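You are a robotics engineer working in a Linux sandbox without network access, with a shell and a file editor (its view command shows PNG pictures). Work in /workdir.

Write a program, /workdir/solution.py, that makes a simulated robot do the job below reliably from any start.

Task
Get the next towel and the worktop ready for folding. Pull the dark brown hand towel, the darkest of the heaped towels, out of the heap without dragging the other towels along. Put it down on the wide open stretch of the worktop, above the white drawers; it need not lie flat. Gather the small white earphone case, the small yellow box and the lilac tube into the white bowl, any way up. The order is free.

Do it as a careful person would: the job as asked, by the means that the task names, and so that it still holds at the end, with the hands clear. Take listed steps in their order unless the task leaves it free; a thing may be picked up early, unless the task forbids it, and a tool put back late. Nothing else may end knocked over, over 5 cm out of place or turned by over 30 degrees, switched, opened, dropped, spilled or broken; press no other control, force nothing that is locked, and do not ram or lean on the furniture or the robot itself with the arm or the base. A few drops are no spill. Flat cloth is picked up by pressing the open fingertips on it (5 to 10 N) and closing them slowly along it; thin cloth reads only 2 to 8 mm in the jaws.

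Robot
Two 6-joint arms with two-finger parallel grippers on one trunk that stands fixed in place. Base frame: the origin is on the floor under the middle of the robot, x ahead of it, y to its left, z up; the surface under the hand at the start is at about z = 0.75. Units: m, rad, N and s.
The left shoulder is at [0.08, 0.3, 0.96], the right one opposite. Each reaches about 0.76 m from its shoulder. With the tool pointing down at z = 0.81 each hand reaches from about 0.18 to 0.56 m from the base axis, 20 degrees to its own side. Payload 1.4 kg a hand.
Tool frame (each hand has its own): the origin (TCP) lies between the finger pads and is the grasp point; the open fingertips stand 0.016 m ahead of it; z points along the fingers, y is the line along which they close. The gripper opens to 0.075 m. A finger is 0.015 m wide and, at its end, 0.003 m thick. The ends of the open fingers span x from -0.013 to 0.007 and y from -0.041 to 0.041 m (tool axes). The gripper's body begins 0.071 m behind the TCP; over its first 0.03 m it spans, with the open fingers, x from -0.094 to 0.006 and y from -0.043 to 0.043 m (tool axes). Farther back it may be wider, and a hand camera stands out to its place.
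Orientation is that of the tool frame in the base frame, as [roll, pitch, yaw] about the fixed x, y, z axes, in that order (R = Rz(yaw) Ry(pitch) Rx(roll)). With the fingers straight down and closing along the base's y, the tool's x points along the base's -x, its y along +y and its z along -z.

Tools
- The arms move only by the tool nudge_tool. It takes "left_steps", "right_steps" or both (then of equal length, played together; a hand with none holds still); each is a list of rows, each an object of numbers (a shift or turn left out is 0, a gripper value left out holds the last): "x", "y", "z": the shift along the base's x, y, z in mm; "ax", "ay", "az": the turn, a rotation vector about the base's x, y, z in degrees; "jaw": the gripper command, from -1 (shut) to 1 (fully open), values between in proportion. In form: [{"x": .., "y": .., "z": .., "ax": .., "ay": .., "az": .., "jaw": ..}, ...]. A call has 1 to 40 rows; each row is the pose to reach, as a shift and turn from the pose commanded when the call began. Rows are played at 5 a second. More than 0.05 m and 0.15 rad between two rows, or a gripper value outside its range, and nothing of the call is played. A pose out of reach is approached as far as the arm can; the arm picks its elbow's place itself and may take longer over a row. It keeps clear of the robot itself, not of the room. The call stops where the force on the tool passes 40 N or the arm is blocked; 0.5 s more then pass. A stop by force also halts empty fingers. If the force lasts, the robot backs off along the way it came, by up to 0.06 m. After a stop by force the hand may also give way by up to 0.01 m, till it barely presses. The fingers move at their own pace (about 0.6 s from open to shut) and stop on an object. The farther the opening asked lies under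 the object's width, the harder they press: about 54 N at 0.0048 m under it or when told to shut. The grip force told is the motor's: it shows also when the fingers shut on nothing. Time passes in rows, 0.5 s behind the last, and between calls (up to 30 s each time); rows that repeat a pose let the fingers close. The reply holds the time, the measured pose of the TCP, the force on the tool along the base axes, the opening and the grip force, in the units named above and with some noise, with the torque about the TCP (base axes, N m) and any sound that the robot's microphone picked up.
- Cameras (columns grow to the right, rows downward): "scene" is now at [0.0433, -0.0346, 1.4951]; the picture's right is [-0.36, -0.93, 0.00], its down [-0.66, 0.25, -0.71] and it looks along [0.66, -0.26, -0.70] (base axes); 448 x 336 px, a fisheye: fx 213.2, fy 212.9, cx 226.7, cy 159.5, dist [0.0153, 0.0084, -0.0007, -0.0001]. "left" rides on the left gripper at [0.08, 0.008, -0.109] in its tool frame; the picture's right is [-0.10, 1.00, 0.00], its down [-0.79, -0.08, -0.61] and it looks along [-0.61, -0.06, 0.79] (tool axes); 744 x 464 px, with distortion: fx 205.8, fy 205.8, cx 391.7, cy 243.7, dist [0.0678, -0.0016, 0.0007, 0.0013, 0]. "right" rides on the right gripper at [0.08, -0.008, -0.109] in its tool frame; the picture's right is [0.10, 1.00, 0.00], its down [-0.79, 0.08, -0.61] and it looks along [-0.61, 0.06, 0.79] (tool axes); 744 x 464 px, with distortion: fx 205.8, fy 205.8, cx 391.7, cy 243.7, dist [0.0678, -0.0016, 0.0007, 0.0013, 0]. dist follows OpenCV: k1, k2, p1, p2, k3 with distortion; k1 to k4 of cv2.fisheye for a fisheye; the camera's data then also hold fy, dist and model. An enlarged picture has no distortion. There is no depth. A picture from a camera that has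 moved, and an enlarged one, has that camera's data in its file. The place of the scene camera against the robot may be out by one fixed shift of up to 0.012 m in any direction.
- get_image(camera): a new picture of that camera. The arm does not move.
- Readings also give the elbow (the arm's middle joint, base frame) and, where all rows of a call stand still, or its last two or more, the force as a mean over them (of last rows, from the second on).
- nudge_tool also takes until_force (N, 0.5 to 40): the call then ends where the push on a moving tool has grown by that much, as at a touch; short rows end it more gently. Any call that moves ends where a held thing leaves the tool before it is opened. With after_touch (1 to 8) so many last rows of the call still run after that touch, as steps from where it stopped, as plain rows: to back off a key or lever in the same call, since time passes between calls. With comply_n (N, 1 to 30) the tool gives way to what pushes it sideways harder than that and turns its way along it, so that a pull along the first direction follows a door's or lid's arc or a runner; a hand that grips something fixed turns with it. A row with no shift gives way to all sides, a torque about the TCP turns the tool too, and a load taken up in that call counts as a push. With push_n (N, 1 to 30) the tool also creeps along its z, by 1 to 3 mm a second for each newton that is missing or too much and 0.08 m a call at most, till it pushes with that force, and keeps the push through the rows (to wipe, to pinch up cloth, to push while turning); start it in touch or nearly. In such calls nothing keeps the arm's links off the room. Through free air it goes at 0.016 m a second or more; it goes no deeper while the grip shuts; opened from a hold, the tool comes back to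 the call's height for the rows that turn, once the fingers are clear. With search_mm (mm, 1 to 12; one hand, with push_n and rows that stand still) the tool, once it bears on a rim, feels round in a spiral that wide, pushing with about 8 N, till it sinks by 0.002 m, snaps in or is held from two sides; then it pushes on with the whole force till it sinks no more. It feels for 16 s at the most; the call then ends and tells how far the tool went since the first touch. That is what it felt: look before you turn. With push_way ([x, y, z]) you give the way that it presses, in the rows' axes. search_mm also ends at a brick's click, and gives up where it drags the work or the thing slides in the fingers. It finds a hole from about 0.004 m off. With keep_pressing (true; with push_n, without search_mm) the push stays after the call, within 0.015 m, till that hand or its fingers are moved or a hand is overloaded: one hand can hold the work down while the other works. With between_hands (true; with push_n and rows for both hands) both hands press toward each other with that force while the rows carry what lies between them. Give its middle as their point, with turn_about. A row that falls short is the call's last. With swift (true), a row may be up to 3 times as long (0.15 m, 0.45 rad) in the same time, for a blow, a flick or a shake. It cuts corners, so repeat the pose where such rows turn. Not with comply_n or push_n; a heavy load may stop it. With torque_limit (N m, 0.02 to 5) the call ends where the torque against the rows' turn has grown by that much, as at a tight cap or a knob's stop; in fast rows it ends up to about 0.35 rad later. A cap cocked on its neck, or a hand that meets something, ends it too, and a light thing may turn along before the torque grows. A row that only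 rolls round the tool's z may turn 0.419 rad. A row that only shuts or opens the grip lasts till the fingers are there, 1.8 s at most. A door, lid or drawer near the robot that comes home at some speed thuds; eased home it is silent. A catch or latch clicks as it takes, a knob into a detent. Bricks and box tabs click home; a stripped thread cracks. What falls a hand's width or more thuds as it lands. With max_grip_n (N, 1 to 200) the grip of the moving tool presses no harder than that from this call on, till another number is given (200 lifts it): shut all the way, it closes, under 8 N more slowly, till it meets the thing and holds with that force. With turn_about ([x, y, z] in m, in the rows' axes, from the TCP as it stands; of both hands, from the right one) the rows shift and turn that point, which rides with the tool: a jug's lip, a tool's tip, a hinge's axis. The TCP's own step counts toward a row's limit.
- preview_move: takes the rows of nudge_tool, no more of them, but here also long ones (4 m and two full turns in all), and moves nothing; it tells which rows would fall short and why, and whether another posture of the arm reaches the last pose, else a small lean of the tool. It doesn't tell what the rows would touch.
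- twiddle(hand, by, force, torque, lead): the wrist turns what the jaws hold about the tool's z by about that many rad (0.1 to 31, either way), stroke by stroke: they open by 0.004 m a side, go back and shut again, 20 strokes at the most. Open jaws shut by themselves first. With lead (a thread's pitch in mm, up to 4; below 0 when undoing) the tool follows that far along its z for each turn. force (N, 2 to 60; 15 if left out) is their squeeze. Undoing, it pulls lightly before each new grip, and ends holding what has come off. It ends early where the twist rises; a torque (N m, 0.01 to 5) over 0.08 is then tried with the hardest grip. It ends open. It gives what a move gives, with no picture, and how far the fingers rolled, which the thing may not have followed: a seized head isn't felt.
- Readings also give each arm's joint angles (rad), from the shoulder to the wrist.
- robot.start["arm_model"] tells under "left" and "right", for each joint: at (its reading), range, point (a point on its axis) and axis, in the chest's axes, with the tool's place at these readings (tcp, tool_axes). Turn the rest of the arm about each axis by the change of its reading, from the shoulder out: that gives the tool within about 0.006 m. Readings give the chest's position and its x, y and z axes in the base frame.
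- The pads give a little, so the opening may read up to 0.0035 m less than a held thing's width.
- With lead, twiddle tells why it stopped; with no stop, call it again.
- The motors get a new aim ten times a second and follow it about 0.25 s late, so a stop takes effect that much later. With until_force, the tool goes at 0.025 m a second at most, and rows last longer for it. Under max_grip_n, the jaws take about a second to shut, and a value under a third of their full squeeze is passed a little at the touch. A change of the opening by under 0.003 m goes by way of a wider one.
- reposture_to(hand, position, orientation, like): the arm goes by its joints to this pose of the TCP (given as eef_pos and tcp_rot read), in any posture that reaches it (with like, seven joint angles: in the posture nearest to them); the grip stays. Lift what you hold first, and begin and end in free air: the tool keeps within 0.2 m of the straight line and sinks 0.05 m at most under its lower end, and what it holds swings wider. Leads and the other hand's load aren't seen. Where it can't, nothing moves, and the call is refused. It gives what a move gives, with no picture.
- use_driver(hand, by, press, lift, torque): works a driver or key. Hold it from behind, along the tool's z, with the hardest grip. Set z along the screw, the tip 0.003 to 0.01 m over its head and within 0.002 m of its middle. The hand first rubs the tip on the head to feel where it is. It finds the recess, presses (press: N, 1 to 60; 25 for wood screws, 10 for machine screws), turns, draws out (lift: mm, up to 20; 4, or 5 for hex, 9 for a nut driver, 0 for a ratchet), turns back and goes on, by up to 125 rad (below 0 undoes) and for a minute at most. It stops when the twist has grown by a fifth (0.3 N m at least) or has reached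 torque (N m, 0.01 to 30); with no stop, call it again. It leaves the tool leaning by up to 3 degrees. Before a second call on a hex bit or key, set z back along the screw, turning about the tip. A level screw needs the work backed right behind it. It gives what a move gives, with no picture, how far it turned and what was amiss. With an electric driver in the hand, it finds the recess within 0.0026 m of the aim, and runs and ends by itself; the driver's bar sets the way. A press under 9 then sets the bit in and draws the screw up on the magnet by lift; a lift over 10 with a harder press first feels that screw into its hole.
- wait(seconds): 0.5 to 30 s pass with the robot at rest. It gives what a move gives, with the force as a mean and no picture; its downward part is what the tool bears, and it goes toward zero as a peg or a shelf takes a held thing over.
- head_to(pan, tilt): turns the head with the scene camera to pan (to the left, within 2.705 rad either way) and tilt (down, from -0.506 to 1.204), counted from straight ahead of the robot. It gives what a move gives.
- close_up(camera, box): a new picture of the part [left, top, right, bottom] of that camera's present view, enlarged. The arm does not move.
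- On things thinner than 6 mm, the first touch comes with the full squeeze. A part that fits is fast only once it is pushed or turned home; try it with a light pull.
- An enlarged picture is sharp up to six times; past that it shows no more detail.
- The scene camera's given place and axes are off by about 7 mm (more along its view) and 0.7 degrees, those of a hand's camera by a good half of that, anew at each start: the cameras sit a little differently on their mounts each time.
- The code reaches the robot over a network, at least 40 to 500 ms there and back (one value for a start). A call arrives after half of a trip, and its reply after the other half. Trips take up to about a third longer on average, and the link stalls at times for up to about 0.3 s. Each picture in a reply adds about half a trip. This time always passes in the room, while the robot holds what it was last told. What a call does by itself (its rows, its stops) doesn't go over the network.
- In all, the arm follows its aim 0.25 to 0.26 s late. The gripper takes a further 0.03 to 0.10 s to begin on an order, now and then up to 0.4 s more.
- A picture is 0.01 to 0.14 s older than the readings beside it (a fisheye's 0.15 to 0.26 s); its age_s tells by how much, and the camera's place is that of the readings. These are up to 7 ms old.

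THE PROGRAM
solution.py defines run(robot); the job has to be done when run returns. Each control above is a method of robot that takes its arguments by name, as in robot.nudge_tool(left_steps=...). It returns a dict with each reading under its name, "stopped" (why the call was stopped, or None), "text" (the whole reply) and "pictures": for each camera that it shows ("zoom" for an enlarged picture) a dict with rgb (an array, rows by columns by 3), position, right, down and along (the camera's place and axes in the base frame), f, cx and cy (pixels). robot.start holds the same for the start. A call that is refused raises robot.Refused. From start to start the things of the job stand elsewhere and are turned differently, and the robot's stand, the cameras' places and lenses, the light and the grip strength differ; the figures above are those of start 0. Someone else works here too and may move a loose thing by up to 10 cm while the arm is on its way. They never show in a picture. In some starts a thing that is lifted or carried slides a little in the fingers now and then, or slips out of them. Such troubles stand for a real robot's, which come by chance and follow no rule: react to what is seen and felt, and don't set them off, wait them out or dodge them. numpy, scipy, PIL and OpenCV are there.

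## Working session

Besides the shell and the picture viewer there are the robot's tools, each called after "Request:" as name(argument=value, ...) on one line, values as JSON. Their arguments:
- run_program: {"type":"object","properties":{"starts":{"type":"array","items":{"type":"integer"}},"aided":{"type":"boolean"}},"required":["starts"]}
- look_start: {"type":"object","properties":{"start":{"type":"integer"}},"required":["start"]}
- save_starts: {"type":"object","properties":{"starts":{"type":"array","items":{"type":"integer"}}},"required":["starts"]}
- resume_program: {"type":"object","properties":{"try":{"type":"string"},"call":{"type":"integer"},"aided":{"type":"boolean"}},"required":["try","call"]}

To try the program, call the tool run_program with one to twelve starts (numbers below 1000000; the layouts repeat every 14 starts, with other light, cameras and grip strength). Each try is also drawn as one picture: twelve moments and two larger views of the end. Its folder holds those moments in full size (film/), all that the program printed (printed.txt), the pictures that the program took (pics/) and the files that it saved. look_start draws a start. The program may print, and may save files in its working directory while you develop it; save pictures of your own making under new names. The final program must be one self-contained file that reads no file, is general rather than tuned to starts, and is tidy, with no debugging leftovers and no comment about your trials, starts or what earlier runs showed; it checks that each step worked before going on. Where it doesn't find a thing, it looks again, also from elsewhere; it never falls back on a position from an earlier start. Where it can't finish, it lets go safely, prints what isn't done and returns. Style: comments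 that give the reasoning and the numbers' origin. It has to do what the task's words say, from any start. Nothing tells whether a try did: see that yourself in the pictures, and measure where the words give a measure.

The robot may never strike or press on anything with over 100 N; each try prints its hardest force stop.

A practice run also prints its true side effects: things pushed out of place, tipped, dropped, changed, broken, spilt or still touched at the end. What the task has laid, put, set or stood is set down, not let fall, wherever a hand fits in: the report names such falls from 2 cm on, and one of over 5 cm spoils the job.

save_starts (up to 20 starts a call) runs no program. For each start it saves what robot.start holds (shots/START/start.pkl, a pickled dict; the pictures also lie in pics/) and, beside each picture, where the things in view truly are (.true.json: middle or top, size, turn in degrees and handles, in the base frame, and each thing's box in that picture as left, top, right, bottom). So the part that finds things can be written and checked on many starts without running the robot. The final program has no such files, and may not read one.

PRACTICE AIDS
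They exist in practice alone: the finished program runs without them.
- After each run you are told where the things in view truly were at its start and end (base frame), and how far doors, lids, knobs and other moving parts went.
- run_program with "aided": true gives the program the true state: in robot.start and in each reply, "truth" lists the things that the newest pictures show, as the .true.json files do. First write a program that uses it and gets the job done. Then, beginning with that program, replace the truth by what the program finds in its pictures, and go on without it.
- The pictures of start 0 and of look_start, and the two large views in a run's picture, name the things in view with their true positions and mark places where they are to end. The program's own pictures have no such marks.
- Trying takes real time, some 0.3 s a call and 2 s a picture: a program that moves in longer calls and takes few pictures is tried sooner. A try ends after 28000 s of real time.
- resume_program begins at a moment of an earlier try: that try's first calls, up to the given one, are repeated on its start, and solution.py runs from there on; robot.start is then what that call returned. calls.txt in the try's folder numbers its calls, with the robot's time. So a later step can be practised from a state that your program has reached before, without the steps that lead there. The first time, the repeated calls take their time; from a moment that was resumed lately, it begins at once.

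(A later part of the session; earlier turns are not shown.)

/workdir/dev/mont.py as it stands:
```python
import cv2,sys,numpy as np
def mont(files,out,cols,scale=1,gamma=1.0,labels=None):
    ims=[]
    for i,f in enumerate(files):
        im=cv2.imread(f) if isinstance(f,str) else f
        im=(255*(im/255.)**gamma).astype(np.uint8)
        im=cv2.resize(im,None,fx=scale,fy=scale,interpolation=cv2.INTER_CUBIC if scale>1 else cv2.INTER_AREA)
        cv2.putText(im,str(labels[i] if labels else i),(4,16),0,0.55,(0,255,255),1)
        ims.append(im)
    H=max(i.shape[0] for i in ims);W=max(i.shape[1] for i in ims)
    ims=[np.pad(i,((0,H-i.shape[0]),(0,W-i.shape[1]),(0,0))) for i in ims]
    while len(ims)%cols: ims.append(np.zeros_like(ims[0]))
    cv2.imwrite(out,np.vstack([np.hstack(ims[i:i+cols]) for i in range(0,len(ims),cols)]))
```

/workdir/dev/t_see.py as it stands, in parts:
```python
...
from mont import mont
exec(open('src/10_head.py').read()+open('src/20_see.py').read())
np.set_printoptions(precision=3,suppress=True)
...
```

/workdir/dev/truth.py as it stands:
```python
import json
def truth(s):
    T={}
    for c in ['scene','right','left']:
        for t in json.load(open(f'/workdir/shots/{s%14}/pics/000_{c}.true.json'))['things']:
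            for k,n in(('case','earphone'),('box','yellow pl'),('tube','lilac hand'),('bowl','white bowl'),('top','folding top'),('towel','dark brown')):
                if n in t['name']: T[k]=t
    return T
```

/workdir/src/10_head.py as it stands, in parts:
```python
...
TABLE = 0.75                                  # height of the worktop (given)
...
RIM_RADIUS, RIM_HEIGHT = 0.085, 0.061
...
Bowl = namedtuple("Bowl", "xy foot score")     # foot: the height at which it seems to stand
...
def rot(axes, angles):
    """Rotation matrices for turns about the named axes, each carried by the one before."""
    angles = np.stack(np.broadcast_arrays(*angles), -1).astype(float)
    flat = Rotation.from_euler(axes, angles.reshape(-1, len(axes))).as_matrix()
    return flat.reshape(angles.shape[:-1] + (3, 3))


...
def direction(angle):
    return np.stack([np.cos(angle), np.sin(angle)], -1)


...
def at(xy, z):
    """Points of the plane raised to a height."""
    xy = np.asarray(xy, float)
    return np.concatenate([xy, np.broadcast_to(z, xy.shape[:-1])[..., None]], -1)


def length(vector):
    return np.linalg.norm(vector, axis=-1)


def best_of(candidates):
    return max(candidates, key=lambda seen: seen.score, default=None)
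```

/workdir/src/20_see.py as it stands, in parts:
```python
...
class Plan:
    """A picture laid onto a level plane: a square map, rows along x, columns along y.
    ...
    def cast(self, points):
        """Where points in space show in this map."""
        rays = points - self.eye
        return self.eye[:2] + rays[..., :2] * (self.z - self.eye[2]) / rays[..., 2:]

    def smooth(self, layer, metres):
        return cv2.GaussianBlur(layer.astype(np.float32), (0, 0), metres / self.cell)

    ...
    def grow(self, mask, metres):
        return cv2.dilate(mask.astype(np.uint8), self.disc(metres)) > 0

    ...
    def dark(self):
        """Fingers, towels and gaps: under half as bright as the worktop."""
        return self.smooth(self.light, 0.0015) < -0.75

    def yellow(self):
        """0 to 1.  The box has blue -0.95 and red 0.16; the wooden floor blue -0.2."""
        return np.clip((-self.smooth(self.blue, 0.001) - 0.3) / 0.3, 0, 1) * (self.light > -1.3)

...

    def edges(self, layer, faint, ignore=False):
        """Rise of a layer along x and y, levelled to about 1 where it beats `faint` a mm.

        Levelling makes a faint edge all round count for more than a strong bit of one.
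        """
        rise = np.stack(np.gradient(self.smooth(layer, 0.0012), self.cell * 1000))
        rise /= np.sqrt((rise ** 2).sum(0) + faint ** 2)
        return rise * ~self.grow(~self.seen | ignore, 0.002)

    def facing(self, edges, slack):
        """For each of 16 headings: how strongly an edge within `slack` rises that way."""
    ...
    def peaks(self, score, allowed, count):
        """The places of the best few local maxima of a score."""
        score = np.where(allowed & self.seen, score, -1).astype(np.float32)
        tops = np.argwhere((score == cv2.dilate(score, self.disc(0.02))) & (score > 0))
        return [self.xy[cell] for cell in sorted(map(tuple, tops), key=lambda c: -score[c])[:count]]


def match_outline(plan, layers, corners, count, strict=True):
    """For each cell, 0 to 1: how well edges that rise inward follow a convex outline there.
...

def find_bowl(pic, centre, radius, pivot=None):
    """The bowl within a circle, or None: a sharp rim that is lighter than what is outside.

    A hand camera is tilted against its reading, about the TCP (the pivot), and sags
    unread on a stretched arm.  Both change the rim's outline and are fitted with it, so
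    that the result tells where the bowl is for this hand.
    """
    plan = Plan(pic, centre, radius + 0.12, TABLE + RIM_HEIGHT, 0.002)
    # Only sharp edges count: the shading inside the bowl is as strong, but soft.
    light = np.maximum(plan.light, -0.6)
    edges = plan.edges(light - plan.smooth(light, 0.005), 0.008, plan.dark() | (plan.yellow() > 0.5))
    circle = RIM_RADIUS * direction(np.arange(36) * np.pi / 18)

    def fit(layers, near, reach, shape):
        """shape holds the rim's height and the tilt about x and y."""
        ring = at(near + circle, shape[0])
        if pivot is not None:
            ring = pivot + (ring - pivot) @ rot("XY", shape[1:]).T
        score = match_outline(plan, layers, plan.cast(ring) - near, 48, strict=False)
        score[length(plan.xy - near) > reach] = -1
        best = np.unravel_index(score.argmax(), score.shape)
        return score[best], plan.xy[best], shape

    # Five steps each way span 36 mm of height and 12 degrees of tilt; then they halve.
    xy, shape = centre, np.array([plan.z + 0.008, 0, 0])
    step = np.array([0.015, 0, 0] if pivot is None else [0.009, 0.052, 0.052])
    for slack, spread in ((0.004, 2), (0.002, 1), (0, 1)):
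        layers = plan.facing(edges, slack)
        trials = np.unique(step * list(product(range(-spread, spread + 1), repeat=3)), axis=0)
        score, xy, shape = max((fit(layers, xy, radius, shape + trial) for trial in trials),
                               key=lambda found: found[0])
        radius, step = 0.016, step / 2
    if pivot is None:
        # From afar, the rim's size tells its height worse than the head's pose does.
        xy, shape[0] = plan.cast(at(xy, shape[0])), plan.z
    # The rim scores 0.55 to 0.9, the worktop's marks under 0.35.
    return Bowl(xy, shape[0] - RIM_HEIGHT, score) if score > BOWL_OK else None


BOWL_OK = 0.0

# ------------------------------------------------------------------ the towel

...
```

View /workdir/view/c.png

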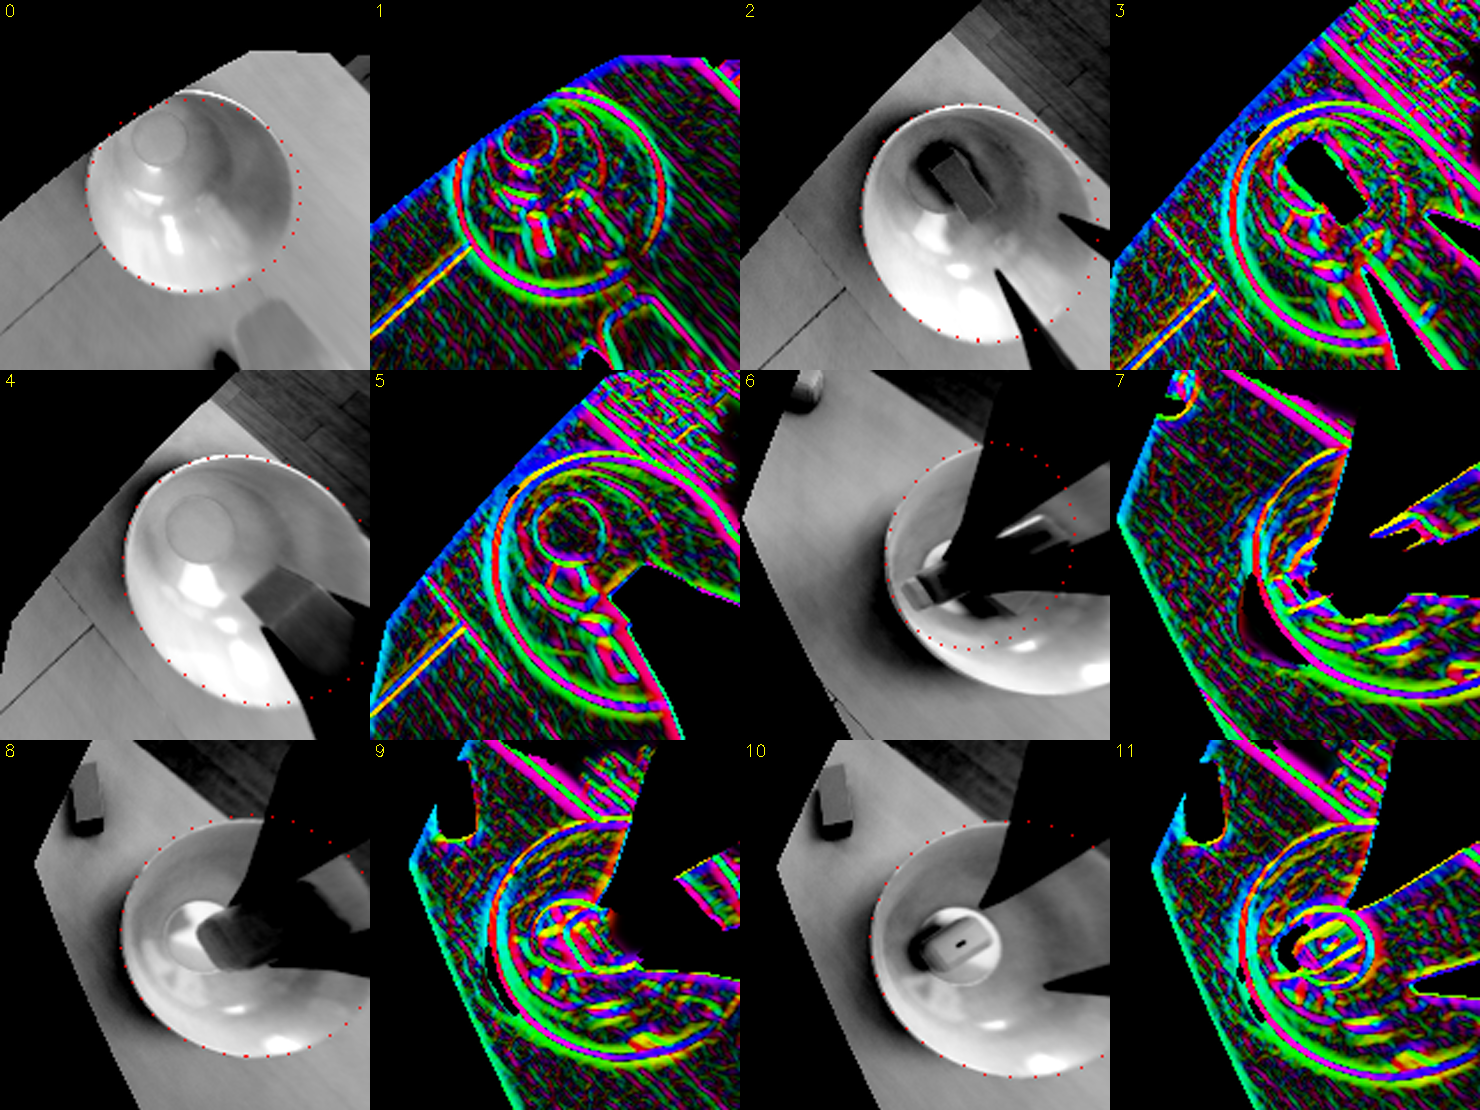

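```bash
cd /workdir && python3 - <<'EOF'
s=open('src/20_see.py').read()
a=s.index('def find_bowl('); b=s.index('# ------------------------------------------------------------------ the towel')
s=s[:a]+'''def find_bowl(pic, centre, radius, pivot=None):
    """The bowl within a circle, or None: a sharp edge on a ring of the rim's size.

    A hand camera is tilted against its reading, about the TCP (the pivot), and sags
    unread on a stretched arm.  Both change the rim's outline and are fitted with it, so
    that the result tells where the bowl is for this hand.
    """
    plan = Plan(pic, centre, radius + 0.15, TABLE + RIM_HEIGHT, 0.002)
    # Only sharp edges count, whichever way they rise: the shading inside is soft.
    fine, coarse = (plan.rise(np.maximum(plan.light, -0.6), blur) for blur in (0.0012, 0.004))
    sharp = np.maximum(np.hypot(*fine) - np.hypot(*coarse), 0)
    edges = fine / (np.hypot(*fine) + 1e-6) * sharp / np.hypot(sharp, SHARP)
    edges *= ~plan.grow(~plan.seen | plan.dark() | (plan.yellow() > 0.5), 0.004)
    # Edges that rise inward, to the white rim, count for more than those that fall.
    stages = [plan.facing(edges, slack) for slack in (0.008, 0.006, 0.004, 0.002, 0)]
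    stages = [np.maximum(layers, 0.7 * np.roll(layers, 8, 0)) for layers in stages]
    outward = direction(np.arange(64) * np.pi / 32)
    faces = (np.arange(64) + 34) // 4 % 16
    # How far off a guess may be: x, y, height, radius, and the tilt about x and y.
    doubt = np.array([0.015, 0.015, 0.003, 0.002, 0.01, 0.01] if pivot is None else
                     [0.015, 0.015, 0.008, 0.001, 0.08, 0.08])

    def support(trials, layers):
        points = at(trials[:, None, :2] + trials[:, None, 3:4] * outward, trials[:, None, 2])
        about = trials[:, None, :3] if pivot is None else pivot
        points = about + (points - about) @ rot("XY", trials[:, 4:].T).transpose(0, 2, 1)
        cells = np.round((plan.cast(points) - plan.xy[0, 0]) / plan.cell).astype(int)
        rows, columns = np.moveaxis(np.clip(cells, 0, len(plan.xy) - 1), -1, 0)
        return layers[faces, rows, columns].mean(1)

    def refine(guess):
        """Cross-entropy search: draw fits at random, keep the best, narrow down."""
        chance = np.random.default_rng(0)
        first = mean = np.r_[guess, plan.z + 0.005 * (pivot is not None), RIM_RADIUS, 0, 0]
        spread = np.diag(doubt ** 2)
        for layers in stages:
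            for _ in range(3):
                trials = chance.multivariate_normal(mean, spread + np.diag(doubt / 40) ** 2, 2000)
                strain = (((trials - first) / doubt)[:, 2:] ** 2).sum(1)
                kept = trials[np.argsort(0.01 * strain - support(trials, layers))[:60]]
                mean, spread = kept.mean(0), 1.5 * np.cov(kept.T)
        return Bowl(mean[:2], mean[2] - RIM_HEIGHT, support(mean[None], stages[3])[0])

    rough = match_outline(plan, stages[0], RIM_RADIUS * outward, 36, strict=False)
    guesses = plan.peaks(rough, length(plan.xy - centre) <= radius, 3)
    best = best_of(map(refine, guesses + [centre]))
    return best if best.score > BOWL_OK else None


BOWL_OK = 0.0
SHARP = 0.005

'''+s[b:]
s=s.replace('''    def edges(self, layer, faint, ignore=False):
        """Rise of a layer along x and y, levelled to about 1 where it beats `faint` a mm.

        Levelling makes a faint edge all round count for more than a strong bit of one.
        """
        rise = np.stack(np.gradient(self.smooth(layer, 0.0012), self.cell * 1000))
''','''    def rise(self, layer, blur):
        """By how much a layer rises for each millimetre along x and along y."""
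        return np.stack(np.gradient(self.smooth(layer, blur), self.cell * 1000))

    def edges(self, layer, faint, ignore=False):
        """A layer's rise, levelled to about 1 where it beats `faint`.

        Levelling makes a faint edge all round count for more than a strong bit of one.
        """
        rise = self.rise(layer, 0.0012)
''')
open('src/20_see.py','w').write(s)
EOF
python3 dev/t_see.py w
```

```text
14 bowl 0.89 [-3.  1.] false 0.32 |029 0.67 [5. 2.] z5 |037 0.63 [130. -13.] z-13 0.8
15 bowl 0.94 [  2. -12.] false 0.31 |028 0.71 [-1. 11.] z3 |037 0.77 [-3. 12.] z3 |052 0.75 [3. 3.] z3 |060 0.82 [3. 5.] z3 0.8
16 bowl 0.90 [-1.  5.] false 0.42 |033 0.81 [-0. 23.] z7 |041 0.77 [ 6. 29.] z15 0.8
17 bowl 0.89 [6. 8.] false 0.26 |034 0.73 [-10.   5.] z-2 |043 0.77 [-6.  6.] z-2 |059 0.62 [4. 2.] z5 |067 0.72 [14.  1.] z8 0.8
18 bowl 0.81 [-4.  7.] false 0.27 |028 0.82 [2. 1.] z9 |036 0.77 [4. 4.] z10 |051 0.86 [-19.  12.] z9 |059 0.80 [-18.  11.] z11 |074 0.69 [-6. -0.] z5 |082 0.65 [ 5. 14.] z1 0.8
19 bowl 0.92 [-9.  1.] false 0.30 |034 0.77 [-10.  28.] z18 |042 0.77 [-9. 29.] z19 |058 0.47 [ 2. 46.] z10 |066 0.62 [-0. 22.] z12 0.8
20 bowl 0.93 [13.  3.] false 0.33 |029 0.69 [-3.  1.] z1 |037 0.63 [-5. -9.] z-18 0.9
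21 bowl 0.91 [12.  0.] false 0.34 |029 0.70 [ 6. 21.] z24 |037 0.44 [17. 39.] z-1 0.8
22 bowl 0.95 [1. 5.] false 0.39 |028 0.82 [-2. 12.] z8 |036 0.87 [ 3. 13.] z11 0.8
23 bowl 0.94 [ 6. -4.] false 0.29 |029 0.82 [5. 7.] z-3 |038 0.70 [12.  8.] z-6 0.8
24 bowl 0.93 [1. 0.] false 0.32 |029 0.68 [-3. 15.] z-6 |037 0.75 [-5. 12.] z-5 |053 0.76 [0. 3.] z-5 |061 0.86 [3. 1.] z-4 0.8
26 bowl 0.88 [2. 5.] false 0.26 |029 0.73 [-2. 14.] z10 |038 0.82 [ 2. 17.] z11 0.9
```

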